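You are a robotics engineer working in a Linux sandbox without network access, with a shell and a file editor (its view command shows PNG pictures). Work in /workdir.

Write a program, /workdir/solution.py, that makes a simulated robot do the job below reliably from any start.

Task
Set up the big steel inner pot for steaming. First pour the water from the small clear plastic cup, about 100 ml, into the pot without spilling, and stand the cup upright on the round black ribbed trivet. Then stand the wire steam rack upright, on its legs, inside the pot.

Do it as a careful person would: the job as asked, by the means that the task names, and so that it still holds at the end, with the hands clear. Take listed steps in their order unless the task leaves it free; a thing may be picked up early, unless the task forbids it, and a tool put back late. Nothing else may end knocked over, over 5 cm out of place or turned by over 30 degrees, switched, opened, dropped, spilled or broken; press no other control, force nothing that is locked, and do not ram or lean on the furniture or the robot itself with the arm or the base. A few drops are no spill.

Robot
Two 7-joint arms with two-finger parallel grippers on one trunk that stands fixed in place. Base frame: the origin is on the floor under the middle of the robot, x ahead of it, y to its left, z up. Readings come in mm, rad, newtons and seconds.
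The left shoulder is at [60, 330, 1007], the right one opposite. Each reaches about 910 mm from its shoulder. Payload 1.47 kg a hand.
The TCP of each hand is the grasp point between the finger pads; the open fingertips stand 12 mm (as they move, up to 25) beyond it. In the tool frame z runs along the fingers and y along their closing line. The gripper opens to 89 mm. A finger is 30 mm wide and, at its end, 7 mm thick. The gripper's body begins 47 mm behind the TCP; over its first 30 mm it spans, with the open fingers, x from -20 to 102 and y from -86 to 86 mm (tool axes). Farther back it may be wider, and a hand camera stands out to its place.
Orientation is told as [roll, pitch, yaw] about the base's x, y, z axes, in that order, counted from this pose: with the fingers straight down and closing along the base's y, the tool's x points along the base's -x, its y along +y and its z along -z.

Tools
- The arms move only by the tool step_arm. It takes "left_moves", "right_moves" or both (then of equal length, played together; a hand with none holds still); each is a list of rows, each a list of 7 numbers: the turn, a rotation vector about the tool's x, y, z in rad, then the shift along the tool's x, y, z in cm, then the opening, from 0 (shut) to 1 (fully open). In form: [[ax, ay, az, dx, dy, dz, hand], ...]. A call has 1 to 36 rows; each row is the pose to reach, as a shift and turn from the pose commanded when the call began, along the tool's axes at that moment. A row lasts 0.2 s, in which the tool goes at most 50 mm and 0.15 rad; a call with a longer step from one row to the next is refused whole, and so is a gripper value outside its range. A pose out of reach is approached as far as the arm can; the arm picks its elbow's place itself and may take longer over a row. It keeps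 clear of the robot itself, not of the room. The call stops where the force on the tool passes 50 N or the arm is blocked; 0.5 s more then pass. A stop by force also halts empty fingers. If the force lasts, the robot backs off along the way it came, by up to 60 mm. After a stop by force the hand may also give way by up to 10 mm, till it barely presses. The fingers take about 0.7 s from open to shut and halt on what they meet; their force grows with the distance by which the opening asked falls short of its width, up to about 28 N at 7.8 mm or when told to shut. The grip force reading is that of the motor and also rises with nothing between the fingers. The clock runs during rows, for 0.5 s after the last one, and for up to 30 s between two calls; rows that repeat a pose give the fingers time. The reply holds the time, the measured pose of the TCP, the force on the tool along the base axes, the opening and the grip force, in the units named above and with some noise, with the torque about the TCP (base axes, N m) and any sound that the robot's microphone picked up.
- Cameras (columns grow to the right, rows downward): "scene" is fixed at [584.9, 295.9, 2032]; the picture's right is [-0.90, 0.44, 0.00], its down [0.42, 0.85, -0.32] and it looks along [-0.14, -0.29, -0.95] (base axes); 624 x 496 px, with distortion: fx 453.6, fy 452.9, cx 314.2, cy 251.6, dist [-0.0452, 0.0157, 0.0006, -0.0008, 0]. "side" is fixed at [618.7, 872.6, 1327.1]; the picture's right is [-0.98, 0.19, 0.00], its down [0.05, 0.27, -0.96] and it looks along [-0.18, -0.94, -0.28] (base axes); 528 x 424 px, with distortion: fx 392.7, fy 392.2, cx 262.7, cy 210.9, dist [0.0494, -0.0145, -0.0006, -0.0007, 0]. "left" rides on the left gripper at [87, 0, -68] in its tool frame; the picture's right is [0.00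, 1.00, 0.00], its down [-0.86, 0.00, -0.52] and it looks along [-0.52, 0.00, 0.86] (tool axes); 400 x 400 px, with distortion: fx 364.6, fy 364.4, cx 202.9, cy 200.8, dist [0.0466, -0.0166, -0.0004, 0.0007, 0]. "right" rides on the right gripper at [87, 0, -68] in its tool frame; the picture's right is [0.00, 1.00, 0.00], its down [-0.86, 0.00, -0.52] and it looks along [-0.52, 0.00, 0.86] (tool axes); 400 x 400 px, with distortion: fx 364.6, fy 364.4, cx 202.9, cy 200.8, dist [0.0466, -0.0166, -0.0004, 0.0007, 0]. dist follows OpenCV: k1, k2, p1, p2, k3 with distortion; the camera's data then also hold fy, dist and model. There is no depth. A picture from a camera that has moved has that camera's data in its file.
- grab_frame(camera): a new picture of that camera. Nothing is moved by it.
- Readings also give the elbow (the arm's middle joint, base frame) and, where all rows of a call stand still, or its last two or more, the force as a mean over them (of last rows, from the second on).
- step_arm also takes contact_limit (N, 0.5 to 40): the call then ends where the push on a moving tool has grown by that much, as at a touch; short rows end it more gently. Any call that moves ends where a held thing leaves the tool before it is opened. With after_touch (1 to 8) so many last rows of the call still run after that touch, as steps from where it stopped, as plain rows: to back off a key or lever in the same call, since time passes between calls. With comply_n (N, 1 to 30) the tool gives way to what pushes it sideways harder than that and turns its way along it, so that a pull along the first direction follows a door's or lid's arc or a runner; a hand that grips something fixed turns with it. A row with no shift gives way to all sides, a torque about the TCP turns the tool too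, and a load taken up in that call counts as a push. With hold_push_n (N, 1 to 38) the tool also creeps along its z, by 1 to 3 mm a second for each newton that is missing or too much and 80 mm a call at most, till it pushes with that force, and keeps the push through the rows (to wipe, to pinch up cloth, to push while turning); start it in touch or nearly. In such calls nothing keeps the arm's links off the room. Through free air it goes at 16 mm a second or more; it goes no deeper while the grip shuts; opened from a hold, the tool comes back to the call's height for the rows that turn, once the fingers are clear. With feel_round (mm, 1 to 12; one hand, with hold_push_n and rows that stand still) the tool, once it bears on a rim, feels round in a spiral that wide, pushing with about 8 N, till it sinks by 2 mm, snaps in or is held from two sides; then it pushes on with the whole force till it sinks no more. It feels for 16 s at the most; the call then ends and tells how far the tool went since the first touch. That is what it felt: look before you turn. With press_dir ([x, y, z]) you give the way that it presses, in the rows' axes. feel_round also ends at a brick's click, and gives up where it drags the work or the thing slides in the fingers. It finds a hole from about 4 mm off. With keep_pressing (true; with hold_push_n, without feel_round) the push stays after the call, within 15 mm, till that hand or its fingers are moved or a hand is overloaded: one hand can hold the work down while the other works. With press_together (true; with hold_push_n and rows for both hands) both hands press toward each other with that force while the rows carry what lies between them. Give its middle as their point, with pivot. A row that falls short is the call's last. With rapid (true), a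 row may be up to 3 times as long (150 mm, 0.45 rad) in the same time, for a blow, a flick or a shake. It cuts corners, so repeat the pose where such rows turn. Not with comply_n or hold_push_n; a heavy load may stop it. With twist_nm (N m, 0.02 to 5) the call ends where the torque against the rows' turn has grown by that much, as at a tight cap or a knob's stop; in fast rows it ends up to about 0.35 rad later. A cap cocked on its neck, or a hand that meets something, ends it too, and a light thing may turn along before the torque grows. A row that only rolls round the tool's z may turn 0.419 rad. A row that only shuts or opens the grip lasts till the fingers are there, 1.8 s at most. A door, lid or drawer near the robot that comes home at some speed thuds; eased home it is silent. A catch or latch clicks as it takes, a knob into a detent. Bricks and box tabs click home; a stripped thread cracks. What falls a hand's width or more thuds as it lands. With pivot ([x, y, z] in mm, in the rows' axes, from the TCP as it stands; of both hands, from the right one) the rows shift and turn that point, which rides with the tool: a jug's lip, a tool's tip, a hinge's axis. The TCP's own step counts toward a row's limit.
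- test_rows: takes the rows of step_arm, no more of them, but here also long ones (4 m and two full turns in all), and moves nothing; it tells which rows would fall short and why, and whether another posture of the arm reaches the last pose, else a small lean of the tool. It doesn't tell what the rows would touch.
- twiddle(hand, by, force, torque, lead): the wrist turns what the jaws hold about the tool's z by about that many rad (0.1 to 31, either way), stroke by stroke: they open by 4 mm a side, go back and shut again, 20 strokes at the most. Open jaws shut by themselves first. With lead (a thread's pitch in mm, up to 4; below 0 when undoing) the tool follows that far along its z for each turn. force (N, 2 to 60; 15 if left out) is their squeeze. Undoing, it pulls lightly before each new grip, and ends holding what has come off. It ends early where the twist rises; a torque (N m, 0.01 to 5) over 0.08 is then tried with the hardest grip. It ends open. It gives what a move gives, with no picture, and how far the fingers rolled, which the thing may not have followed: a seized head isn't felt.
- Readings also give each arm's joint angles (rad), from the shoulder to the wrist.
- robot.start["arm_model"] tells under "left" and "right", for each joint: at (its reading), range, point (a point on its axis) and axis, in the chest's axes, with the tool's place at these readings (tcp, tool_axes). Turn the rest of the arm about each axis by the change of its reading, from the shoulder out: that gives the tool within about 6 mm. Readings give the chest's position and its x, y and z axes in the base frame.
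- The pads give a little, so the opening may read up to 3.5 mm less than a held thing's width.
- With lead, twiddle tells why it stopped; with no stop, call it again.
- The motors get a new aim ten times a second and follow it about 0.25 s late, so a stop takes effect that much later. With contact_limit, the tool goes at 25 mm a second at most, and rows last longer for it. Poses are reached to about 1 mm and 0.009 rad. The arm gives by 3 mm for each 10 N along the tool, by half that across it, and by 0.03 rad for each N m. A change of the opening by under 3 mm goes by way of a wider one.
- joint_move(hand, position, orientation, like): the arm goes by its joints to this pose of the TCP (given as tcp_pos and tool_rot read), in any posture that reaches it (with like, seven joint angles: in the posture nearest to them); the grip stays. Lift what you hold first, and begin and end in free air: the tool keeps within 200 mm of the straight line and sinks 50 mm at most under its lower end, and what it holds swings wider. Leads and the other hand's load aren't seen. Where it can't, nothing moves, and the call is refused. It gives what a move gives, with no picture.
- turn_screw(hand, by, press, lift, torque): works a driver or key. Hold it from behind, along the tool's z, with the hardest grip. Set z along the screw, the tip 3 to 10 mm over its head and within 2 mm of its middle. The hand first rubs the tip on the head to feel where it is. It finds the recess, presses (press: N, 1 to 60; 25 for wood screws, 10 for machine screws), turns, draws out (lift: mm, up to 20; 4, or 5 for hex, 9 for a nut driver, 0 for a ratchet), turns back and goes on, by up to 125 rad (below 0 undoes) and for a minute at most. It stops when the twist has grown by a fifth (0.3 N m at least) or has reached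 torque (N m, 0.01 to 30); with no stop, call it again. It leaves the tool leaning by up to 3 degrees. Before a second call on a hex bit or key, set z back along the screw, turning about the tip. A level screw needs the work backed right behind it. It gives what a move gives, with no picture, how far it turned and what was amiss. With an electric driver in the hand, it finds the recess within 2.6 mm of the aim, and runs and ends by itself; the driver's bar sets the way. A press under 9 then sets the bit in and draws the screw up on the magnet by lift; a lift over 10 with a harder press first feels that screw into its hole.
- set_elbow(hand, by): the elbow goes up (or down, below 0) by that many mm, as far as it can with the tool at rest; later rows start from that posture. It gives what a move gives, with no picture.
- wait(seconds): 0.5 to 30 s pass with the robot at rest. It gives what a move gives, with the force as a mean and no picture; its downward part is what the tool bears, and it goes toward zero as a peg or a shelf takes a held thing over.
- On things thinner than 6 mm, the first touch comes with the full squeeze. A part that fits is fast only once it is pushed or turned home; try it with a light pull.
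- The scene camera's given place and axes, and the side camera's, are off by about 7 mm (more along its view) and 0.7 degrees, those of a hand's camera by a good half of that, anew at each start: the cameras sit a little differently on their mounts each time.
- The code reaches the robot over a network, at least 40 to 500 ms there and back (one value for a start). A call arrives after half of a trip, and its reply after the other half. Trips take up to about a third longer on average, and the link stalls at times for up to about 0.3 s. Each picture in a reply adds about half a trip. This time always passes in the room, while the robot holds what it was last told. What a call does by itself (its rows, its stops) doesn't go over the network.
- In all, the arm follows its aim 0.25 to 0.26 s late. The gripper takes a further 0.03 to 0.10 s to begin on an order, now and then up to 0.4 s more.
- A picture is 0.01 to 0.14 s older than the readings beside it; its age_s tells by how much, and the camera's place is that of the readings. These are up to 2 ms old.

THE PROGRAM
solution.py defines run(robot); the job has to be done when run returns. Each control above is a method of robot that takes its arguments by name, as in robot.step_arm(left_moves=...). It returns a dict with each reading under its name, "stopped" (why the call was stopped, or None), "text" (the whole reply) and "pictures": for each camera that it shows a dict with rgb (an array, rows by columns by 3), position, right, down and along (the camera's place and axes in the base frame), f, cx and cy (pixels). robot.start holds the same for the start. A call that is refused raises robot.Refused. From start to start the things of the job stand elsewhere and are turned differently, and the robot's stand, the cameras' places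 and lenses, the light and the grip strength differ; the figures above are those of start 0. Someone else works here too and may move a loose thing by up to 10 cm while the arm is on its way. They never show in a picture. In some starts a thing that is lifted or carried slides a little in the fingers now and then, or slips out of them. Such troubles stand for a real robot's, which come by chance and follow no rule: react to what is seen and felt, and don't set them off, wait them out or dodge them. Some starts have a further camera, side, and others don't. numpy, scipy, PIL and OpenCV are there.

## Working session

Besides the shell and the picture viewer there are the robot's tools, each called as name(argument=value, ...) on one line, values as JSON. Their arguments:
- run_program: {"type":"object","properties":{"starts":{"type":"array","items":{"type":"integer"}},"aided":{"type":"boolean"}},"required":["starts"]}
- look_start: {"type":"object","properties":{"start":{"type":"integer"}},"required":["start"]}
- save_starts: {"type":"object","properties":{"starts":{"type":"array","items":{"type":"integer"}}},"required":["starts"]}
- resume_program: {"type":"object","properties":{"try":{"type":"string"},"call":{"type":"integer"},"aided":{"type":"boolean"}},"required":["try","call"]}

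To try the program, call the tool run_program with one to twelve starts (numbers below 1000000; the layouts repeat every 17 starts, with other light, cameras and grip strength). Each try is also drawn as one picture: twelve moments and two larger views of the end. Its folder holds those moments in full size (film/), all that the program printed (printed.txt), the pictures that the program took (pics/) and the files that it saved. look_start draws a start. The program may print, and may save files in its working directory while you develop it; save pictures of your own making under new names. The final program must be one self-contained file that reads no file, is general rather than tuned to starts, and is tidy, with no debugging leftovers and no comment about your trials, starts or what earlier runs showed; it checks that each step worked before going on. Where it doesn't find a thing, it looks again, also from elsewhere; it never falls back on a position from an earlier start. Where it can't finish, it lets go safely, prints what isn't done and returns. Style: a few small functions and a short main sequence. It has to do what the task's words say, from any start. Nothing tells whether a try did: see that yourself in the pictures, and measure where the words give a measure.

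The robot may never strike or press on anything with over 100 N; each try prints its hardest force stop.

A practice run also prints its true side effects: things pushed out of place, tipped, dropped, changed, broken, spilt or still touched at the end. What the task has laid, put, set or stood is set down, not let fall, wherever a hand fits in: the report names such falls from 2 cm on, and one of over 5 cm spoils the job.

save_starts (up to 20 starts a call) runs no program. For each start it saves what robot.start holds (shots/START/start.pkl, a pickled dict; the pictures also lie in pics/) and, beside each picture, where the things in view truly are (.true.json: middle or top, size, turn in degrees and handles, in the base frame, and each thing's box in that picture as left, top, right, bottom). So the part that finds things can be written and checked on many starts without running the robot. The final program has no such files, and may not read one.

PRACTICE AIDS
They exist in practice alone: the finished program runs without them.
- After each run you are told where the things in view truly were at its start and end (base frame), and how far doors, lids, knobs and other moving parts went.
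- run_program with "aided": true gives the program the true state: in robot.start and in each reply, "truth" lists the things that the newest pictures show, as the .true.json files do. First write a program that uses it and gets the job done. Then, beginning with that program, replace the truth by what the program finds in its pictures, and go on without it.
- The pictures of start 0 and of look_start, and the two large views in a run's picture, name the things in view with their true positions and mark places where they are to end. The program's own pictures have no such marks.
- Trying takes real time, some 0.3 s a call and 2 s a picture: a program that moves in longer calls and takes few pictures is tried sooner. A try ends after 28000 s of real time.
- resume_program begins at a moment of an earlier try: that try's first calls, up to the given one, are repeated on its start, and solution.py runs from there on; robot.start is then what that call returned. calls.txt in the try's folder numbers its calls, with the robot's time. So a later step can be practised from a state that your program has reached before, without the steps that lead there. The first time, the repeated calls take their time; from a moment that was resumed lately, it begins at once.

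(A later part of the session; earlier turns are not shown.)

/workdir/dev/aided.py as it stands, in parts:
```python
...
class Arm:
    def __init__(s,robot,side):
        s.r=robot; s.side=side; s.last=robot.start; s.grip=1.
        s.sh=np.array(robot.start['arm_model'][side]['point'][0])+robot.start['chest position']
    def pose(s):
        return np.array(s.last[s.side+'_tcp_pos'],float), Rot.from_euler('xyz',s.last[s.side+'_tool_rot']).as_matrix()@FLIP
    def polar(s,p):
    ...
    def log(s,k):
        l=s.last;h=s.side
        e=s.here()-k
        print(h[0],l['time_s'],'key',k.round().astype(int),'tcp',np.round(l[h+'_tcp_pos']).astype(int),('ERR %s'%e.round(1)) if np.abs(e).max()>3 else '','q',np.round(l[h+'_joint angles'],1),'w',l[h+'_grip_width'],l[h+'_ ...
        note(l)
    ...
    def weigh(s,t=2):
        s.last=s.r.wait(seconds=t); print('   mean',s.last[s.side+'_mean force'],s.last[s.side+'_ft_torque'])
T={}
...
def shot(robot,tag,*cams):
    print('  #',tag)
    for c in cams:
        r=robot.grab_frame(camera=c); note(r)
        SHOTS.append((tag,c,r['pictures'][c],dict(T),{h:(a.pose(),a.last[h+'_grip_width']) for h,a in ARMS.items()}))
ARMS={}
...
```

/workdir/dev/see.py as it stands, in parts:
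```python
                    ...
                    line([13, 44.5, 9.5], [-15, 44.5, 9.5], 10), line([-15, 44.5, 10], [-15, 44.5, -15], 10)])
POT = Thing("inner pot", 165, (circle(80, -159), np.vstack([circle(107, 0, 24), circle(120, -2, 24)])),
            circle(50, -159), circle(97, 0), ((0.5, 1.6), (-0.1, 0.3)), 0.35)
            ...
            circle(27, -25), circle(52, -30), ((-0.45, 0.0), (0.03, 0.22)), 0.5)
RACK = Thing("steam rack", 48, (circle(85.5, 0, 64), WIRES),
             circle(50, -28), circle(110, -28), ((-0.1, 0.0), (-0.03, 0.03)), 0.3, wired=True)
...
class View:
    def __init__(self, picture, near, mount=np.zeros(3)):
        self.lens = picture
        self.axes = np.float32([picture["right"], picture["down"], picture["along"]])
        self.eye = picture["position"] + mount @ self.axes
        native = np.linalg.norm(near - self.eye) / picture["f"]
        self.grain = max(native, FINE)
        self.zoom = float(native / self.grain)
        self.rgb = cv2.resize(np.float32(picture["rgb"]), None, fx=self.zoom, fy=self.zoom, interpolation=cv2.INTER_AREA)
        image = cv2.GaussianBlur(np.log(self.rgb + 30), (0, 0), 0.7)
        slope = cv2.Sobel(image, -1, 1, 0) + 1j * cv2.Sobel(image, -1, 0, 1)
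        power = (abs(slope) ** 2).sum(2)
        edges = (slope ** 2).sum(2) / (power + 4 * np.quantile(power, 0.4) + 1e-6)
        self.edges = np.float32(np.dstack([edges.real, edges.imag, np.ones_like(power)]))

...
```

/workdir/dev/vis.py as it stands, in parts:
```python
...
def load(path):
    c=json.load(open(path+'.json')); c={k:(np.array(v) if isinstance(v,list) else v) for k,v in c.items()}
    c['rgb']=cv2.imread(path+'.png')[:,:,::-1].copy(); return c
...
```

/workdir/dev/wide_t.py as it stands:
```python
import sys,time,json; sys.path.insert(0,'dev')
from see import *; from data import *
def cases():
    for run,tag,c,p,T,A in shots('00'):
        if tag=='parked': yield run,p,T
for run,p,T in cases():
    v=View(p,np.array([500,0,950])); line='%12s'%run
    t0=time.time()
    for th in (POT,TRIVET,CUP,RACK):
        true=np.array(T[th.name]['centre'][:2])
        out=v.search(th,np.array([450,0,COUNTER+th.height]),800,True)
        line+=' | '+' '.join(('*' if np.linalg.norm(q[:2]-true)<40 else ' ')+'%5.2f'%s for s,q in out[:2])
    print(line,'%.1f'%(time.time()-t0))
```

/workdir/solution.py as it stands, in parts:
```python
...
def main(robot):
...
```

```bash
cd /workdir; export OMP_NUM_THREADS=1
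sed -e 's/^tags=.*/CUP=replace(CUP,parts=CUP.parts[:1]); tags={"cup1":CUP,"cup2":CUP,"cup3":CUP}/' dev/hand_t.py > /tmp/h.py; python3 /tmp/h.py 0.9 > /tmp/h1 &
sed -e 's/for th in (POT.*/for th in (replace(CUP,parts=CUP.parts[:1]),replace(CUP,parts=CUP.parts[:1],tone=((-.45,.5),(0.0,.25))),replace(CUP,tone=((-.45,.5),(0.0,.25)))):/' dev/wide_t.py > /tmp/w.py; python3 /tmp/w.py; wait; cat /tmp/h1
```

```text
  003_start0 | * 0.76   0.44 | * 0.76   0.53 | * 0.76   0.35 3.8
  004_start1 | * 0.82   0.28 | * 0.82   0.55 | * 0.82   0.42 3.8
 004_start16 | * 0.62   0.31 | * 0.62   0.54 | * 0.63   0.43 3.8
  004_start2 | * 0.66   0.22 | * 0.66   0.56 | * 0.64   0.53 3.6
  004_start3 | * 0.37   0.27 |   0.58 * 0.37 | * 0.49   0.47 3.7
  004_start7 | * 0.53   0.49 | * 0.64   0.57 | * 0.60   0.49 3.6
  004_start8 | * 0.53   0.32 |   0.54 * 0.53 | * 0.59   0.42 4.0
 005_start10 | * 0.52   0.29 |   0.55 * 0.52 | * 0.59   0.44 4.3
 005_start11 | * 0.62   0.25 | * 0.62   0.53 | * 0.60   0.41 3.9
 005_start12 | * 0.69   0.21 | * 0.69   0.53 | * 0.66   0.43 3.8
 005_start13 | * 0.60   0.29 | * 0.60   0.53 | * 0.48   0.44 3.6
 005_start14 | * 0.70   0.26 | * 0.70   0.53 | * 0.69   0.42 4.1
 005_start15 | * 0.65   0.43 | * 0.65   0.56 | * 0.56   0.46 3.9
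 005_start17 | * 0.73   0.43 | * 0.73   0.53 | * 0.73   0.43 3.9
 005_start18 | * 0.66   0.37 | * 0.66   0.58 | * 0.67   0.45 3.9
  005_start4 | * 0.77   0.42 | * 0.77   0.57 | * 0.78   0.44 4.2
  005_start5 | * 0.57   0.32 | * 0.57   0.57 | * 0.47   0.46 4.3
  005_start6 | * 0.60   0.30 | * 0.60   0.54 | * 0.57   0.41 4.5
  005_start9 | * 0.73   0.42 | * 0.73   0.61 | * 0.75   0.45 4.3
cup1 19 score min 0.82 med 0.85 false max 0.56 mean [-1.  -0.7  0. ] sd [1.3 1.4 0. ] max [3.7 2.5 0. ] 0.2s
cup2 19 score min 0.80 med 0.85 false max 0.50 mean [-0.5 -0.2  0. ] sd [0.4 0.4 0. ] max [1.6 1.  0. ] 0.1s
cup3 19 score min 0.74 med 0.80 false max 0.55 mean [-0.1  0.2  0. ] sd [0.4 0.3 0. ] max [1.1 1.  0. ] 0.1s
```

```bash
cd /workdir; cat > dev/main.py <<'E'
"""Pour the cup of water into the inner pot, stand the cup on the trivet, then stand the rack in the pot.

Things are found by matching their outlines with a picture's edges: roughly with the scene camera,
exactly with a hand camera. They are set down by touch. Lengths are in mm and angles in degrees.
A place is (x, y, z, yaw) of the middle of a thing's top, in the base frame.
"""
from contextlib import suppress
from dataclasses import dataclass

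import cv2
import numpy as np
from scipy.ndimage import maximum_filter
from scipy.spatial.transform import Rotation
from scipy.stats import qmc

COUNTER = 910.0       # height of the work top
HOVER = 1160.0        # TCP height at which hand and load clear the pot
HIGH = 1300.0         # TCP height at which the hand clears everything on the counter
POT_RADIUS = 121.0
POT_FLOOR = 914.0
MOVED = 6.0           # a thing seen this far from its last place has been moved
ATTEMPTS = 5


class Trouble(Exception):
    """A step did not go as planned."""


def distance(a, b):
    return np.hypot(a[0] - b[0], a[1] - b[1])


# ---------------------------------------------------------------- the things

def circle(radius, height, count=48):
    """Short pieces of a level circle, each given by its two ends."""
    turn = np.linspace(0, 2 * np.pi, count, endpoint=False)[:, None] + [-0.01, 0.01]
    return np.stack([radius * np.cos(turn), radius * np.sin(turn), np.full_like(turn, height)], -1)


def line(start, end, count):
    """Short pieces of a straight edge, each given by its two ends."""
    along = np.linspace(0.05, 0.95, count)[:, None, None] + [[-0.01], [0.01]]
    return np.add(start, along * np.subtract(end, start))


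@dataclass(frozen=True, eq=False)
class Thing:
    name: str
    height: float
    rings: np.ndarray          # round edges, from the middle of its top
    patch: np.ndarray          # points whose colour is compared ...
    border: np.ndarray         # ... with the colour of these
    tone: tuple                # ranges of their log ratios: brightness, and blue against red
    sure: float                # least match at which a hand camera's sighting is trusted
    wires: np.ndarray = None   # straight edges, which tell its yaw
    opening: float = 1.0       # of the fingers on their way to it
    depth: float = 0.0         # of the grasp under its top
    leans: tuple = ()          # of the tool in the grasp, the best first


POT = Thing("inner pot", 165, np.vstack([circle(80, -159), circle(107, 0, 24), circle(120, -2, 24)]),
            circle(50, -159), circle(97, 0), ((0.5, 1.6), (-0.1, 0.3)), sure=0.4)
TRIVET = Thing("trivet", 18, circle(89.5, -3),
               circle(85, 0), circle(104, -12), ((-1.4, -0.6), (0.0, 0.35)), sure=0.55)
CUP = Thing("cup", 60, circle(35.5, 0),
            circle(27, -25), circle(52, -30), ((-0.45, 0.0), (0.03, 0.22)), sure=0.6,
            depth=22, leans=(8, 0, -10, -20))
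RACK = Thing("steam rack", 48, circle(85.5, 0, 64),
             circle(50, -28), circle(110, -28), ((-0.1, 0.0), (-0.03, 0.03)), sure=0.3,
             wires=np.vstack([line([-x, y, 0], [x, y, 0], 14)
                              for x, y in [(56, -64), (79, -32), (85, 0), (79, 32), (56, 64)]]),
             opening=0.92, leans=(15,))

# In the tool frame: the edges of an open finger, and the corners of the gripper with its camera.
FINGER = np.vstack([line([15, 51.5, -2], [15, 51.5, 10], 4), line([15, 51.5, 10], [15, 46.5, 10], 5),
                    line([13, 44.5, 9.5], [-15, 44.5, 9.5], 10), line([-15, 44.5, 10], [-15, 44.5, -15], 10)])
GRIPPER = np.array([(x, side * y, z) for side in (-1, 0, 1) for x, y, z in [
    (15, 58, 18), (-15, 58, 18), (12, 86, -70), (-12, 86, -70), (25, 51, -47), (-25, 51, -47),
    (102, 17, -60), (111, 17, -82), (-58, 17, -80), (-58, 17, -118)]])


# ---------------------------------------------------------------- seeing

class View:
    """One picture, prepared for matching outlines at about the distance of a point."""

    SAMPLES = np.vstack([np.zeros(4), qmc.Halton(4, scramble=False).random(400) * 2 - 1])

    def __init__(self, picture, point, mount=(0, 0, 0)):
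        self.lens = picture
        self.axes = np.float32([picture["right"], picture["down"], picture["along"]])
        self.eye = picture["position"] + mount @ self.axes
        pixel = np.linalg.norm(point[:3] - self.eye) / picture["f"]
        self.grain = max(pixel, 0.9)
        self.zoom = float(pixel / self.grain)
        self.rgb = cv2.resize(np.float32(picture["rgb"]), None, None, self.zoom, self.zoom, cv2.INTER_AREA)
        image = cv2.GaussianBlur(np.log(self.rgb + 30), (0, 0), 0.7)
        slope = cv2.Sobel(image, -1, 1, 0) + 1j * cv2.Sobel(image, -1, 0, 1)
        power = (abs(slope) ** 2).sum(2)
        # Squaring doubles the angle, so that an edge counts alike whichever side is the brighter.
        edges = (slope ** 2).sum(2) / (power + 4 * np.quantile(power, 0.4) + 1e-6)
        self.edges = np.float32(np.dstack([edges.real, edges.imag, np.ones_like(power)]))

    def pixels(self, points):
        ray = np.float32(points - self.eye) @ self.axes.T
        x, y = (np.clip(ray[..., i] / np.maximum(ray[..., 2], 1e-3), -1.5, 1.5) for i in (0, 1))
        r2 = x * x + y * y
        bend = 1 + self.lens["dist"][0] * r2 + self.lens["dist"][1] * r2 * r2
        return [np.float32((self.lens[f] * offset * bend + self.lens[c] + 0.5) * self.zoom - 0.5)
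                for f, c, offset in (("f", "cx", x), ("fy", "cy", y))]

    def match(self, outline, places, blur=1.0, whole=False):
        """How well the edges follow the outline at each place, up to 1. With whole, all of it must show."""
        turns = Rotation.from_euler("z", places[:, 3:], degrees=True).as_matrix()
        u, v = self.pixels(outline.reshape(-1, 3) @ turns.transpose(0, 2, 1) + places[:, None, :3])
        du, dv = u[:, 1::2] - u[:, ::2], v[:, 1::2] - v[:, ::2]
        edges = cv2.GaussianBlur(self.edges, (0, 0), blur)
        found = cv2.remap(edges, u[:, ::2] + du / 2, v[:, ::2] + dv / 2, cv2.INTER_LINEAR)
        along = (found[..., 0] * (dv * dv - du * du) - found[..., 1] * 2 * du * dv) / (du * du + dv * dv + 1e-9)
        if whole:
            return np.sort([part.mean(1) for part in np.array_split(along, 8, 1)], 0)[:4].mean(0)
        return along.sum(1) / np.maximum(found[..., 2].sum(1), 0.5 * len(outline))

    def fit(self, outline, place, spread):
        """The place within the spread at which the outline matches best."""
        for i, blur in enumerate(np.geomspace(2.5, 1, 6)):
            places = place + self.SAMPLES * spread * 0.55 ** i
            place = places[self.match(outline, places, blur).argmax()]
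        return place

    def odd_colour(self, thing, place):
        """A penalty for colours that the thing would not show there."""
        patch, border = (np.log(5 + np.median(cv2.remap(self.rgb, *self.pixels(ring + place[:3]), 1), (0, 1)))
                         for ring in (thing.patch, thing.border))
        ratio = patch - border
        tone = np.array([ratio.mean(), ratio[2] - ratio[0]])
        return abs(tone - np.clip(tone, *np.transpose(thing.tone))) @ [2, 4]

    def search(self, thing, near, span, whole=False, colour=False):
        """Likely places of the thing within the span of a place, as (score, place), the best first."""
        step = min(2.5 * self.grain, 4.5)
        ticks = np.arange(-span, span, step)
        grid = np.stack(np.meshgrid(ticks, ticks, 0, 0), -1)[:, :, 0, 0] + near
        scores = np.array([self.match(thing.rings, row, max(1, 0.6 * step / self.grain), whole) for row in grid])
        peaks = (scores == maximum_filter(scores, 9)) & (scores > 0.02)
        odd = [self.odd_colour(thing, place) if colour else 0 for place in grid[peaks]]
        wired = thing.wires is not None
        outline = np.vstack([thing.rings, thing.wires]) if wired else thing.rings
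        found = []
        for i in np.argsort(odd - scores[peaks])[:20]:
            place = self.fit(outline, grid[peaks][i], [step, step, 0, 90 * wired])
            found.append((self.match(outline, place[None], whole=whole)[0] - odd[i], place))
        return sorted(found, key=lambda sighting: -sighting[0])


# ---------------------------------------------------------------- moving

def reach(z, lean, twist=0.0):
    """How far from the shoulder the TCP comfortably gets at this height."""
    outward = np.radians(lean) * np.cos(np.radians(twist))
    sin, cos = np.sin(outward), np.cos(outward)
    wrist_rise = z + 247 * cos - 76 * sin - 1007
    return np.sqrt(max(640 ** 2 - wrist_rise ** 2, 0)) + 247 * sin + 76 * cos


class Arm:
    """One arm. Its poses are keys: the TCP's bearing and radius from the shoulder, its height,
    the tool's lean from the vertical toward its camera, and its twist from the bearing."""

    FINGERS_DOWN = np.diag([-1.0, 1.0, -1.0])

    def __init__(self, robot, side):
        self.robot, self.side, self.reading = robot, side, robot.start
        self.shoulder = np.add(robot.start["arm_model"][side]["point"][0], robot.start["chest position"])
        self.outward = np.sign(self.shoulder[1])
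        self.opening = 1.0
        self.held = None      # the thing in the fingers
        self.grasp = None     # the key at which it was taken
        self.trail = []       # the keys of a way in among the things, to come back by
        self.mount = self.camera_error(robot.start["pictures"][side])

    def camera_error(self, picture):
        """How far the hand camera sits from its given place, told by where it sees the open fingers."""
        tcp, axes = self.pose()
        view, fingers = View(picture, tcp), np.vstack([FINGER, FINGER * [1, -1, 1]]) @ axes.T
        seen = view.fit(fingers, np.r_[tcp, 0], [12, 12, 12, 0])
        return view.axes @ (tcp - seen[:3]) if view.match(fingers, seen[None])[0] > 0.5 else np.zeros(3)

    def spot(self, thing, near, span=130, whole=False):
        """The thing's place as the hand camera sees it now, or None."""
        picture = self.robot.grab_frame(camera=self.side)["pictures"][self.side]
        found = View(picture, near, self.mount).search(thing, near, span, whole)
        return found[0][1] if found and found[0][0] > thing.sure else None

    def pose(self):
        turn = Rotation.from_euler("xyz", self.reading[self.side + "_tool_rot"]).as_matrix()
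        return np.array(self.reading[self.side + "_tcp_pos"], float), turn @ self.FINGERS_DOWN

    def width(self):
        return self.reading[self.side + "_grip_width"]

    def key(self, point, z, lean=0.0, twist=0.0):
        x, y = np.subtract(point[:2], self.shoulder[:2])
        return np.array([np.degrees(np.arctan2(y, x)), np.hypot(x, y), z, lean, twist])

    def here(self):
        tcp, axes = self.pose()
        key = self.key(tcp, tcp[2], np.degrees(np.arctan2(axes[2, 0], -axes[2, 2])))
        key[4] = (np.degrees(np.arctan2(axes[0, 1], -axes[1, 1])) - key[0] + 180) % 360 - 180
        return key

    def frame(self, key):
        bearing, radius, z, lean, twist = key
        spoke = radius * np.array([np.cos(np.radians(bearing)), np.sin(np.radians(bearing))])
        turn = Rotation.from_euler("zyz", [180, -lean, bearing + twist], degrees=True).as_matrix()
        return np.r_[self.shoulder[:2] + spoke, z], turn @ self.FINGERS_DOWN

    def path(self, keys, pace):
        """Keys for single rows, about pace mm apart, that ease in and out and stay within reach."""
        keys = np.array([self.here()] + [[key[0], min(key[1], reach(*key[2:])), *key[2:]] for key in keys])
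        bearing, radius, z, lean, twist = np.diff(keys, axis=0).T
        arc = np.radians(bearing) * np.maximum(keys[1:, 1], keys[:-1, 1])
        length = np.maximum(np.linalg.norm([arc, radius, z], axis=0), 5.5 * np.hypot(lean, bearing + twist))
        marks = np.r_[0, np.cumsum(length + 1e-6)]
        count = int(marks[-1] / pace) + 3
        speed = np.minimum(np.minimum(np.arange(count), np.arange(count)[::-1]) + 1, 3)
        stops = np.cumsum(speed) / speed.sum() * marks[-1]
        return np.transpose([np.interp(stops, marks, column) for column in keys.T])

    def send(self, rows, **limits):
        """Play rows of turn and shift, and tell whether a touch that was asked for ended them."""
        rows = [[*map(float, row), self.opening] for row in rows]
        self.reading = self.robot.step_arm(**{self.side + "_moves": rows}, **limits)
        stopped = self.reading["stopped"]
        if self.held and self.width() < 3:
            raise Trouble(f"the {self.held.name} slipped out of the fingers")
        if stopped and "as much as was asked" not in stopped:
            raise Trouble(stopped)
        return bool(stopped)

    def follow(self, path, **limits):
        for keys in np.array_split(path, -(-len(path) // 36)):
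            tcp, axes = self.pose()
            rows = [[*Rotation.from_matrix(axes.T @ turn).as_rotvec(), *axes.T @ (point - tcp) / 10]
                    for point, turn in map(self.frame, keys)]
            if self.send(rows, **limits):
                return True
        return False

    def go(self, *keys):
        """Move through free air, more gently with a load."""
        self.follow(self.path(keys, 20 if self.held else 38))

    def feel(self, *keys, limit=4.0, pace=5.0):
        """Move in among the things, noting the way, and tell whether the hand touched one."""
        path = self.path(keys, pace)
        self.trail = [*self.way_in(), self.here(), *path]
        if self.follow(path, contact_limit=limit):
            return True
        if np.linalg.norm(self.pose()[0] - self.frame(path[-1])[0]) > 10:
            raise Trouble("the place is out of reach")
        return False

    def way_in(self):
        """The part of the trail that lies behind the hand."""
        passed = abs(np.array(self.trail) - self.here()).sum(1).argmin() if self.trail else 0
        return self.trail[:max(passed, 1)]

    def withdraw(self):
        if self.trail:
            self.follow(self.path(self.way_in()[::-1], 20))
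            self.trail = []

    def grip(self, opening):
        if opening != self.opening:
            self.opening = opening
            self.send([np.zeros(6)])

    def weigh(self):
        self.reading = self.robot.wait(seconds=3)
        return -self.reading[self.side + "_mean force"][2]

    def park(self):
        """Draw the hand in and swing it aside, out of the scene camera's and the other arm's way."""
        bearing, rest = self.here()[0], [75 * self.outward, 280, HIGH, 0, 0]
        if abs(self.here() - rest).max() > 10:
            self.withdraw()
            self.go([bearing, 280, HIGH, 10, 0], rest)

    def lookout(self, place):
        """The key from which the hand camera looks down on a place from high above."""
        bearing, radius = self.key(place, HIGH)[:2]
        return [bearing, np.interp(radius, [250, 700], [280, 560]), HIGH, np.interp(radius, [250, 700], [15, 45]), 0]

    def stance(self, place, z, leans, twists, pot):
        """Of the keys at this place, the plainest that is in reach and keeps the gripper off the pot."""
        def merit(key):
            tcp, axes = self.frame(key)
            corners = tcp + GRIPPER @ axes.T
            room = distance(corners.T, pot).min() - POT_RADIUS
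            return min(room, 15) + min(reach(*key[2:]) - key[1], 0) - abs(key[3] - leans[0]) / 4 - abs(key[4]) / 30

        return max((self.key(place, z, lean, twist) for lean in leans for twist in twists if abs(twist) <= 150),
                   key=merit)

    def set_down(self, *keys):
        """Lower the load along the keys till it stands, as it should at the last; let go and withdraw."""
        deeper = raised(keys[-1], -25)
        touched = self.feel(*keys, deeper, limit=2.5, pace=3)
        if touched and 8 < self.here()[2] - keys[-1][2] < 30:
            touched = self.feel(deeper, limit=8, pace=3)  # it hangs askew, and a light push levels it
        if not touched or self.here()[2] - keys[-1][2] > 30:
            raise Trouble(f"the {self.held.name} did not come to rest where it should")
        thing, self.held = self.held, None
        self.grip(thing.opening)
        self.withdraw()

    def let_go(self):
        """Come out from among the things, and put a load back where it was taken."""
        self.reading = self.robot.wait(seconds=1)
        if self.width() < 3:
            self.held = None
        self.withdraw()
        if self.held:
            self.go(hovering(self.grasp))
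            self.set_down(self.grasp)


def raised(key, by):
    return key + [0, 0, by, 0, 0]


def hovering(key):
    return raised(key, HOVER - key[2])


# ---------------------------------------------------------------- the job

class Job:
    """The two arms, of which one works at a time, and where each thing was last seen."""

    TWISTS = range(-150, 151, 10)

    def __init__(self, robot):
        self.robot = robot
        self.arms = [Arm(robot, side) for side in ("left", "right")]
        self.places = {}

    def arm_for(self, *places):
        """The arm that reaches the places best, with the other one parked."""
        best, other = sorted(self.arms, key=lambda arm: max(distance(place, arm.shoulder) for place in places))
        other.park()
        return best

    def overview(self, *things):
        """For each thing, its likely places within reach as the scene camera sees them, the best first."""
        for arm in self.arms:
            arm.park()
        middle = np.array([300, 0, COUNTER, 0])
        view = View(self.robot.grab_frame(camera="scene")["pictures"]["scene"], middle)
        return [[place for score, place in view.search(thing, middle + [0, 0, thing.height, 0], 950, True, True)
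                 if score > 0.1 and 170 < min(distance(place, arm.shoulder) for arm in self.arms) < 850]
                for thing in things]

    def guesses(self, thing):
        """Where to look for a thing: where it was, where the scene camera sees it, then all around."""
        if not self.places:
            things = POT, TRIVET, CUP, RACK
            self.places = {each: found[0] for each, found in zip(things, self.overview(*things)) if found}
        if thing in self.places:
            yield self.places[thing]
        yield from self.overview(thing)[0][:3]
        for arm in self.arms:
            for bearing in range(-30, 91, 30):
                for radius in (330, 620):
                    yield np.r_[arm.frame([bearing * arm.outward, radius, COUNTER + thing.height, 0, 0])[0], 0]

    def locate(self, thing):
        """Look at likely places from above till a hand camera shows the thing."""
        for guess in self.guesses(thing):
            arm = self.arm_for(guess)
            arm.go(arm.lookout(guess))
            place = arm.spot(thing, guess, span=200, whole=True)
            if place is not None:
                self.places[thing] = place
                return place
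        raise Trouble(f"the {thing.name} is nowhere to be seen")

    def stays(self, arm, thing):
        """Look at the thing again, and tell whether it is still where it was."""
        place = arm.spot(thing, self.places[thing])
        if place is None:
            raise Trouble(f"the {thing.name} is no longer in sight")
        before, self.places[thing] = self.places[thing], place
        return distance(before, place) < MOVED

    def home_in(self, arm, thing, key_over):
        """Follow the thing, at the key that key_over gives for its place, till it is seen to stay."""
        for _ in range(ATTEMPTS):
            arm.go(key_over(self.places[thing]))
            if self.stays(arm, thing):
                return self.places[thing]
        raise Trouble(f"the {thing.name} keeps moving")

    def grasp_key(self, arm, thing, place):
        """The cup can be taken at any twist; the rack only with the fingers between its wires."""
        along = (place[3] - arm.key(place, 0)[0]) % 180
        twists = self.TWISTS if thing.wires is None else (along, along - 180)
        return arm.stance(place, place[2] - thing.depth, thing.leans, twists, self.places[POT])

    def pick_up(self, thing, *targets):
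        """Lift the thing with the arm that also reaches the targets, and return that arm."""
        arm = self.arm_for(*(self.places[each] for each in (thing, *targets)))
        arm.go(arm.lookout(self.places[thing]))
        arm.grip(thing.opening)
        self.home_in(arm, thing, lambda place: hovering(self.grasp_key(arm, thing, place)))
        key = self.grasp_key(arm, thing, self.places[thing])
        if arm.feel(hovering(key), raised(key, thing.depth + 45)) or not self.stays(arm, thing):
            raise Trouble(f"the {thing.name} was moved, or something is in the way")
        key[:2] = arm.key(self.places[thing], 0)[:2]
        if arm.feel(raised(key, thing.depth + 30), key):
            raise Trouble(f"the fingers did not get round the {thing.name}")
        arm.grip(0.0)
        if not 60 < arm.width() < 76:
            arm.grip(thing.opening)
            raise Trouble(f"the fingers did not close properly on the {thing.name}")
        arm.held, arm.grasp = thing, key
        arm.withdraw()
        return arm

    def holder(self, thing):
        return next((arm for arm in self.arms if arm.held is thing), None)

    def attempt(self, step):
        """Try a step a few times, starting afresh after trouble, and tell whether it got done."""
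        for _ in range(ATTEMPTS):
            try:
                step(self)
                return True
            except (Trouble, self.robot.Refused) as trouble:
                print(f"Trouble: {trouble}")
                for arm in self.arms:
                    with suppress(Trouble, self.robot.Refused):
                        arm.let_go()
        return False


def cup_over(job, target):
    """Bring the cup over the target, picking it up if need be, and return the arm and the target's place."""
    arm = job.holder(CUP)
    if arm is None:
        for thing in (POT, TRIVET, CUP):
            job.locate(thing)
        arm = job.pick_up(CUP, POT, TRIVET)
    lean = min(arm.grasp[3] + 15, CUP.leans[0])  # the camera sees past the cup, which is far from spilling
    return arm, job.home_in(arm, target, lambda place: arm.key(place, HOVER, lean))


def pouring_key(arm, pot, tilt):
    """The key that keeps the cup's lip over the pot's middle, and the gripper just over the pot's rim."""
    lean = arm.grasp[3] + tilt
    key = arm.key(pot, pot[2] + np.interp(lean, [8, 23, 43, 68, 88, 108], [70, 65, 58, 60, 82, 115]), lean)
    key[1] += np.interp(tilt, [30, 95], [35, 5])
    return key


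def pour(job):
    arm, pot = cup_over(job, POT)
    if arm.feel(*(pouring_key(arm, pot, tilt) for tilt in range(15, 101, 5)), limit=6, pace=11):
        raise Trouble("the hand touched something while pouring")
    arm.weigh()  # the last drops run out meanwhile
    arm.withdraw()
    if arm.weigh() > 0.6:
        raise Trouble("there is still water in the cup")


def stand_cup(job):
    arm, trivet = cup_over(job, TRIVET)
    goal = trivet + [0, 0, CUP.height, 0]
    key = arm.stance(goal, goal[2] - CUP.depth, [arm.grasp[3]], job.TWISTS, job.places[POT])
    arm.go(hovering(key))
    arm.set_down(raised(key, 40), key)
    job.places[CUP] = goal
    if distance(job.locate(CUP), trivet) > 45:
        raise Trouble("the cup does not stand on the trivet")


def inserting_key(arm, pot, z):
    """The key on the pot's axis, with the rack as near to level as the arm's reach allows."""
    key = arm.key(pot, z, RACK.leans[0])
    while reach(*key[2:]) < key[1] and key[3] < 50:
        key[3] += 0.5
    return key


def stand_rack(job):
    arm = job.holder(RACK)
    if arm is None:
        if distance(job.locate(POT), job.locate(RACK)) < 30:
            return
        arm = job.pick_up(RACK, POT)
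    pot = job.home_in(arm, POT, lambda place: inserting_key(arm, place, HOVER + 20))
    top = POT_FLOOR + RACK.height
    arm.set_down(*(inserting_key(arm, pot, z) for z in np.linspace(HOVER + 20, top, 12)))
    job.places[RACK] = np.r_[pot[:2], top, 0]
    if distance(job.locate(RACK), pot) > 30:
        raise Trouble("the steam rack does not stand in the pot")


STEPS = [("pour the water into the pot", pour),
         ("stand the cup on the trivet", stand_cup),
         ("stand the steam rack in the pot", stand_rack)]


def run(robot):
    job = Job(robot)
    for number, (_, step) in enumerate(STEPS):
        if not job.attempt(step):
            print("Not done:", "; ".join(name for name, _ in STEPS[number:]))
            break
    for arm in job.arms:
        with suppress(Trouble, robot.Refused):
            arm.park()
E
cat > dev/tail.py <<'E'


# ======== dev logging (not part of the final program)
import pickle as _pk
_L=[]; _T={}; _NAMES={'cup':'rice cup'}; _R=[None]
def _note(r):
    for t in r.get('truth',[]) or []:
        if 'centre' in t and t['name'] in('rice cup','inner pot','trivet','steam rack'): _T[t['name']]=t
_search=View.search
def _s(self,thing,near,span,whole=False,colour=False):
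    f=_search(self,thing,near,span,whole,colour)
    t=_T.get(_NAMES.get(thing.name,thing.name))
    b=f[0] if f else (0,np.zeros(4)); o=[s for s,p in f if distance(p,b[1])>15]
    print('  see',thing.name,span,'%.2f/%.2f'%(b[0],o[0] if o else 0),b[1].round().astype(int),'moved %d'%distance(near,b[1]) if span<500 else '','ERR %s'%(b[1][:2]-t['centre'][:2]).round(1) if t else '', 'odd %.2f'%self.odd_colour(thing,b[1]) if span==200 else '')
    _L.append((thing.name,span,near,self.lens,self.eye,dict(_T),b))
    return f
View.search=_s
_follow=Arm.follow
def _f(self,path,**kw):
    try: r=_follow(self,path,**kw); return r
    finally:
        l=self.reading; e=self.here()-path[-1]
        print(self.side[0],l['time_s'],'n',len(path),path[-1].round().astype(int),('off %s'%e.round(1)) if abs(e).max()>2.5 else '','w',self.width(),(l['stopped'] or '')[:60],[k for k in l if 'reach' in k or 'sound' in k or 'heard' in k] or '')
Arm.follow=_f
_weigh=Arm.weigh
def _w(self):
    w=_weigh(self); print('  weigh',w); return w
Arm.weigh=_w
_run=run
class _Rb:
    def __init__(s,r): s._r=r; s.start=r.start; s.Refused=r.Refused; _note(r.start)
    def __getattr__(s,k):
        def call(**kw):
            r=getattr(s._r,k)(**kw); _note(r); return r
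        return call
def run(robot):
    try: _run(_Rb(robot))
    finally: _pk.dump(_L,open('looks.pkl','wb')); print(' '*3000)
E
cat > dev/cal_t.py <<'E'
import sys,pickle,types; sys.path.insert(0,'dev')
from main import *
np.set_printoptions(precision=1,suppress=True,linewidth=200)
for n in range(19):
    st=pickle.load(open(f'shots/{n}/start.pkl','rb')); r=types.SimpleNamespace(start=st); o=[]
    for h in('left','right'):
        a=Arm(r,h); tcp,ax=a.pose(); v=View(st['pictures'][h],tcp); f=np.vstack([FINGER, FINGER * [1, -1, 1]]) @ ax.T
        off=-a.mount@v.axes
        o+=[h[0],'%.2f'%v.match(f,np.r_[tcp+off,0][None])[0],ax.T@off]
    print(n,*o)
E
python3 dev/cal_t.py
```

```text
0 l 0.64 [-3.7 -0.2  0.7] r 0.61 [-2.   2.   7.1]
1 l 0.82 [ 3.4  2.9 -5.1] r 0.72 [-2.6 -0.3  2.9]
2 l 0.72 [-5.8 -3.7  6.8] r 0.80 [ 4.7 -1.3  0.7]
3 l 0.81 [ 4.8  2.3 -2.6] r 0.68 [ 7.2  2.9 -3. ]
4 l 0.71 [-2.4 -4.3 -5.6] r 0.58 [ 0.3  1.6 -0.9]
5 l 0.76 [-2.7  1.2  0.2] r 0.67 [-1.5 -1.3 -2.1]
6 l 0.73 [ 3.1  4.7 -1.7] r 0.64 [1.4 0.3 0.4]
7 l 0.67 [ 3.5 -4.3  2.1] r 0.72 [-1.8  2.1  4.3]
8 l 0.77 [-4.1 -2.4  0.2] r 0.81 [ 2.6 -1.4 -4.5]
9 l 0.80 [-4.2 -2.8  5.3] r 0.70 [-2.2  6.3  0. ]
10 l 0.73 [-2.7 -0.5 -4.1] r 0.64 [0.3 1.8 1.9]
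11 l 0.76 [-0.9  1.  -3. ] r 0.69 [-3.   2.   2.5]
12 l 0.73 [-0.5  1.4  2.3] r 0.65 [ 3.2 -2.1 -2. ]
13 l 0.79 [ 5.1 -2.6 -0.3] r 0.67 [ 3.5 -3.1 -4.6]
14 l 0.78 [-0.7  2.5 -1.3] r 0.75 [-1.1  4.4  5.7]
15 l 0.82 [ 7.  -1.9 -5.9] r 0.62 [ 3.3 -1.5 -3.3]
16 l 0.80 [ 1.4  3.7 -5.4] r 0.69 [-1.9 -1.   2.3]
17 l 0.71 [ 4.9 -1.  -4.6] r 0.75 [ 2.2  3.4 -1.5]
18 l 0.84 [ 1.5 -1.4 -2.4] r 0.67 [-0.2  0.7  0.3]
```

```bash
cd /workdir; python3 - <<'E'
s=open('dev/main.py').read()
s=s.replace("def __init__(self, picture, point, mount=(0, 0, 0)):","def __init__(self, picture, point, mount=(0, 0, 0), grain=0.9):")
s=s.replace("self.grain = max(pixel, 0.9)","self.grain = max(pixel, grain)")
s=s.replace("view, fingers = View(picture, tcp), np","view, fingers = View(picture, tcp, grain=0.45), np")
s=s.replace('"""One picture, prepared for matching outlines at about the distance of a point."""','"""One picture\'s edges, scaled so that a pixel spans at least grain mm at the given point."""')
open('dev/main.py','w').write(s)
E
sed -i "s/View(st\['pictures'\]\[h\],tcp)/View(st['pictures'][h],tcp,grain=.45)/" dev/cal_t.py; python3 dev/cal_t.py; cat dev/main.py dev/tail.py > solution.py
```

```text
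0 l 0.70 [-3.8 -0.3  1. ] r 0.65 [-2.5  2.   7.6]
1 l 0.84 [ 3.   3.  -5.1] r 0.77 [-2.6 -0.2  2.8]
2 l 0.74 [-5.9 -3.8  7.1] r 0.84 [ 4.1 -1.4  1.1]
3 l 0.83 [ 4.4  2.4 -2.5] r 0.76 [ 6.9  2.9 -2.4]
4 l 0.75 [-2.5 -4.3 -5.6] r 0.66 [-0.4  1.6 -0.5]
5 l 0.81 [-3.3  1.3  1.1] r 0.74 [-2.7 -1.4 -1.7]
6 l 0.77 [ 2.4  4.7 -1.1] r 0.72 [0.6 0.3 0.6]
7 l 0.79 [ 3.  -4.   2.5] r 0.77 [-1.8  2.1  4.5]
8 l 0.81 [-4.5 -2.3  0.7] r 0.83 [ 1.9 -1.7 -3.9]
9 l 0.81 [-4.2 -2.8  5.5] r 0.79 [-2.5  6.3  0.5]
10 l 0.76 [-3.  -0.5 -3.8] r 0.67 [-0.   2.   2.3]
11 l 0.83 [-0.6  1.2 -2.9] r 0.74 [-3.8  1.9  3.3]
12 l 0.73 [-0.7  1.5  2.8] r 0.69 [ 2.8 -2.2 -1.5]
13 l 0.84 [ 4.8 -2.6  0.2] r 0.66 [ 2.9 -3.1 -4.1]
14 l 0.83 [-0.9  2.6 -1. ] r 0.80 [-1.7  4.5  6.2]
15 l 0.83 [ 6.7 -1.7 -5.8] r 0.67 [ 2.9 -1.2 -3.1]
16 l 0.84 [ 0.8  3.7 -5. ] r 0.74 [-2.3 -0.7  2.7]
17 l 0.71 [ 4.5 -0.9 -4.2] r 0.83 [ 1.8  3.4 -1.2]
18 l 0.88 [ 1.1 -1.3 -2. ] r 0.70 [-0.8  0.8  0.7]
```

run_program(starts=[0,2,11], aided=true)

```text
start 0: the program ran to its end; ended at 260 s after 75 calls; force stops 0; side effects: none; picture: runs/007_start0/film.png
truly, at the start (base frame, mm): rice cup middle [446.0, 200.0, 940.0], turned 62.0 degrees; inner pot middle [650.0, 20.0, 992.0], turned -90.0 degrees; trivet middle [670.0, 290.0, 919.0], turned -90.0 degrees; steam rack middle [465.0, -321.0, 935.0], turned 127.0 degrees; inner pot top [650.0, 20.0, 914.0], turned -90.0 degrees
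truly, at the end (base frame, mm): rice cup middle [670.0, 292.0, 958.0], turned 75.0 degrees; inner pot middle [650.0, 20.0, 992.0], turned -90.0 degrees; trivet middle [670.0, 290.0, 919.0], turned -90.0 degrees; steam rack middle [651.0, 21.0, 939.0], turned -149.0 degrees; inner pot top [650.0, 20.0, 914.0], turned -90.0 degrees
truly, parts that move: plus key slides from 0 (shut) to 2 (open) mm: -0 at the start, -0 to -0 on the way, -0 at the end; minus key slides from 0 (shut) to 2 (open) mm: -0 at the start, -0 to -0 on the way, -0 at the end; box near outer flap turns from 0 (shut) to 150 (open) degrees: 6.4 at the start, 6.4 to 6.4 on the way, 6.4 at the end; top drawer unit drawer slides from 0 (shut) to 475 (open) mm: 0 at the start, 0 to 0 on the way, 0 at the end; second drawer unit drawer slides from 0 (shut) to 475 (open) mm: 0 at the start, 0 to 0 on the way, 0 at the end; steam key slides from 0 (shut) to 2 (open) mm: -0 at the start, -0 to -0 on the way, -0 at the end; meat key slides from 0 (shut) to 2 (open) mm: -0 at the start, -0 to -0 on the way, -0 at the end; rice key slides from 0 (shut) to 2 (open) mm: -0 at the start, -0 to -0 on the way, -0 at the end

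start 2: the program ran to its end; ended at 212 s after 71 calls; force stops 0; side effects: none; picture: runs/007_start2/film.png
truly, at the start (base frame, mm): rice cup middle [367.0, 370.0, 940.0], turned 26.0 degrees; inner pot middle [481.0, 509.0, 992.0], turned -45.0 degrees; trivet middle [304.0, 714.0, 919.0], turned -45.0 degrees; steam rack middle [593.0, 169.0, 935.0], turned -100.0 degrees; inner pot top [481.0, 509.0, 914.0], turned -45.0 degrees
truly, at the end (base frame, mm): rice cup middle [303.0, 713.0, 958.0], turned 177.0 degrees; inner pot middle [481.0, 509.0, 992.0], turned -45.0 degrees; trivet middle [304.0, 714.0, 919.0], turned -45.0 degrees; steam rack middle [479.0, 508.0, 939.0], turned 23.0 degrees; inner pot top [481.0, 509.0, 914.0], turned -45.0 degrees
truly, parts that move: plus key slides from 0 (shut) to 2 (open) mm: -0 at the start, -0 to -0 on the way, -0 at the end; minus key slides from 0 (shut) to 2 (open) mm: -0 at the start, -0 to -0 on the way, -0 at the end; steam key slides from 0 (shut) to 2 (open) mm: -0 at the start, -0 to -0 on the way, -0 at the end; meat key slides from 0 (shut) to 2 (open) mm: -0 at the start, -0 to -0 on the way, -0 at the end; rice key slides from 0 (shut) to 2 (open) mm: -0 at the start, -0 to -0 on the way, -0 at the end; warm key slides from 0 (shut) to 2 (open) mm: -0 at the start, -0 to -0 on the way, -0 at the end; slow key slides from 0 (shut) to 2 (open) mm: -0 at the start, -0 to -0 on the way, -0 at the end; sear key slides from 0 (shut) to 2 (open) mm: -0 at the start, -0 to -0 on the way, -0 at the end

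start 11: the program ran to its end; ended at 211 s after 61 calls; force stops 0; side effects: none; picture: runs/007_start11/film.png
truly, at the start (base frame, mm): rice cup middle [456.0, 337.0, 940.0], turned -118.0 degrees; inner pot middle [650.0, -30.0, 992.0], turned -90.0 degrees; trivet middle [715.0, 237.0, 919.0], turned -1.0 degrees; steam rack middle [472.0, -382.0, 935.0], turned 38.0 degrees; inner pot top [650.0, -30.0, 914.0], turned -90.0 degrees
truly, at the end (base frame, mm): rice cup middle [714.0, 236.0, 958.0], turned -138.0 degrees; inner pot middle [650.0, -30.0, 992.0], turned -90.0 degrees; trivet middle [715.0, 237.0, 919.0], turned -1.0 degrees; steam rack middle [646.0, -31.0, 939.0], turned 27.0 degrees; inner pot top [650.0, -30.0, 914.0], turned -90.0 degrees
truly, parts that move: plus key slides from 0 (shut) to 2 (open) mm: -0 at the start, -0 to -0 on the way, -0 at the end; minus key slides from 0 (shut) to 2 (open) mm: -0 at the start, -0 to -0 on the way, -0 at the end; box near outer flap turns from 0 (shut) to 150 (open) degrees: 6.4 at the start, 6.4 to 6.4 on the way, 6.4 at the end; top drawer unit drawer slides from 0 (shut) to 475 (open) mm: 0 at the start, 0 to 0 on the way, 0 at the end; second drawer unit drawer slides from 0 (shut) to 475 (open) mm: 0 at the start, 0 to 0 on the way, 0 at the end; steam key slides from 0 (shut) to 2 (open) mm: -0 at the start, -0 to -0 on the way, -0 at the end; meat key slides from 0 (shut) to 2 (open) mm: -0 at the start, -0 to -0 on the way, -0 at the end; rice key slides from 0 (shut) to 2 (open) mm: -0 at the start, -0 to -0 on the way, -0 at the end
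```

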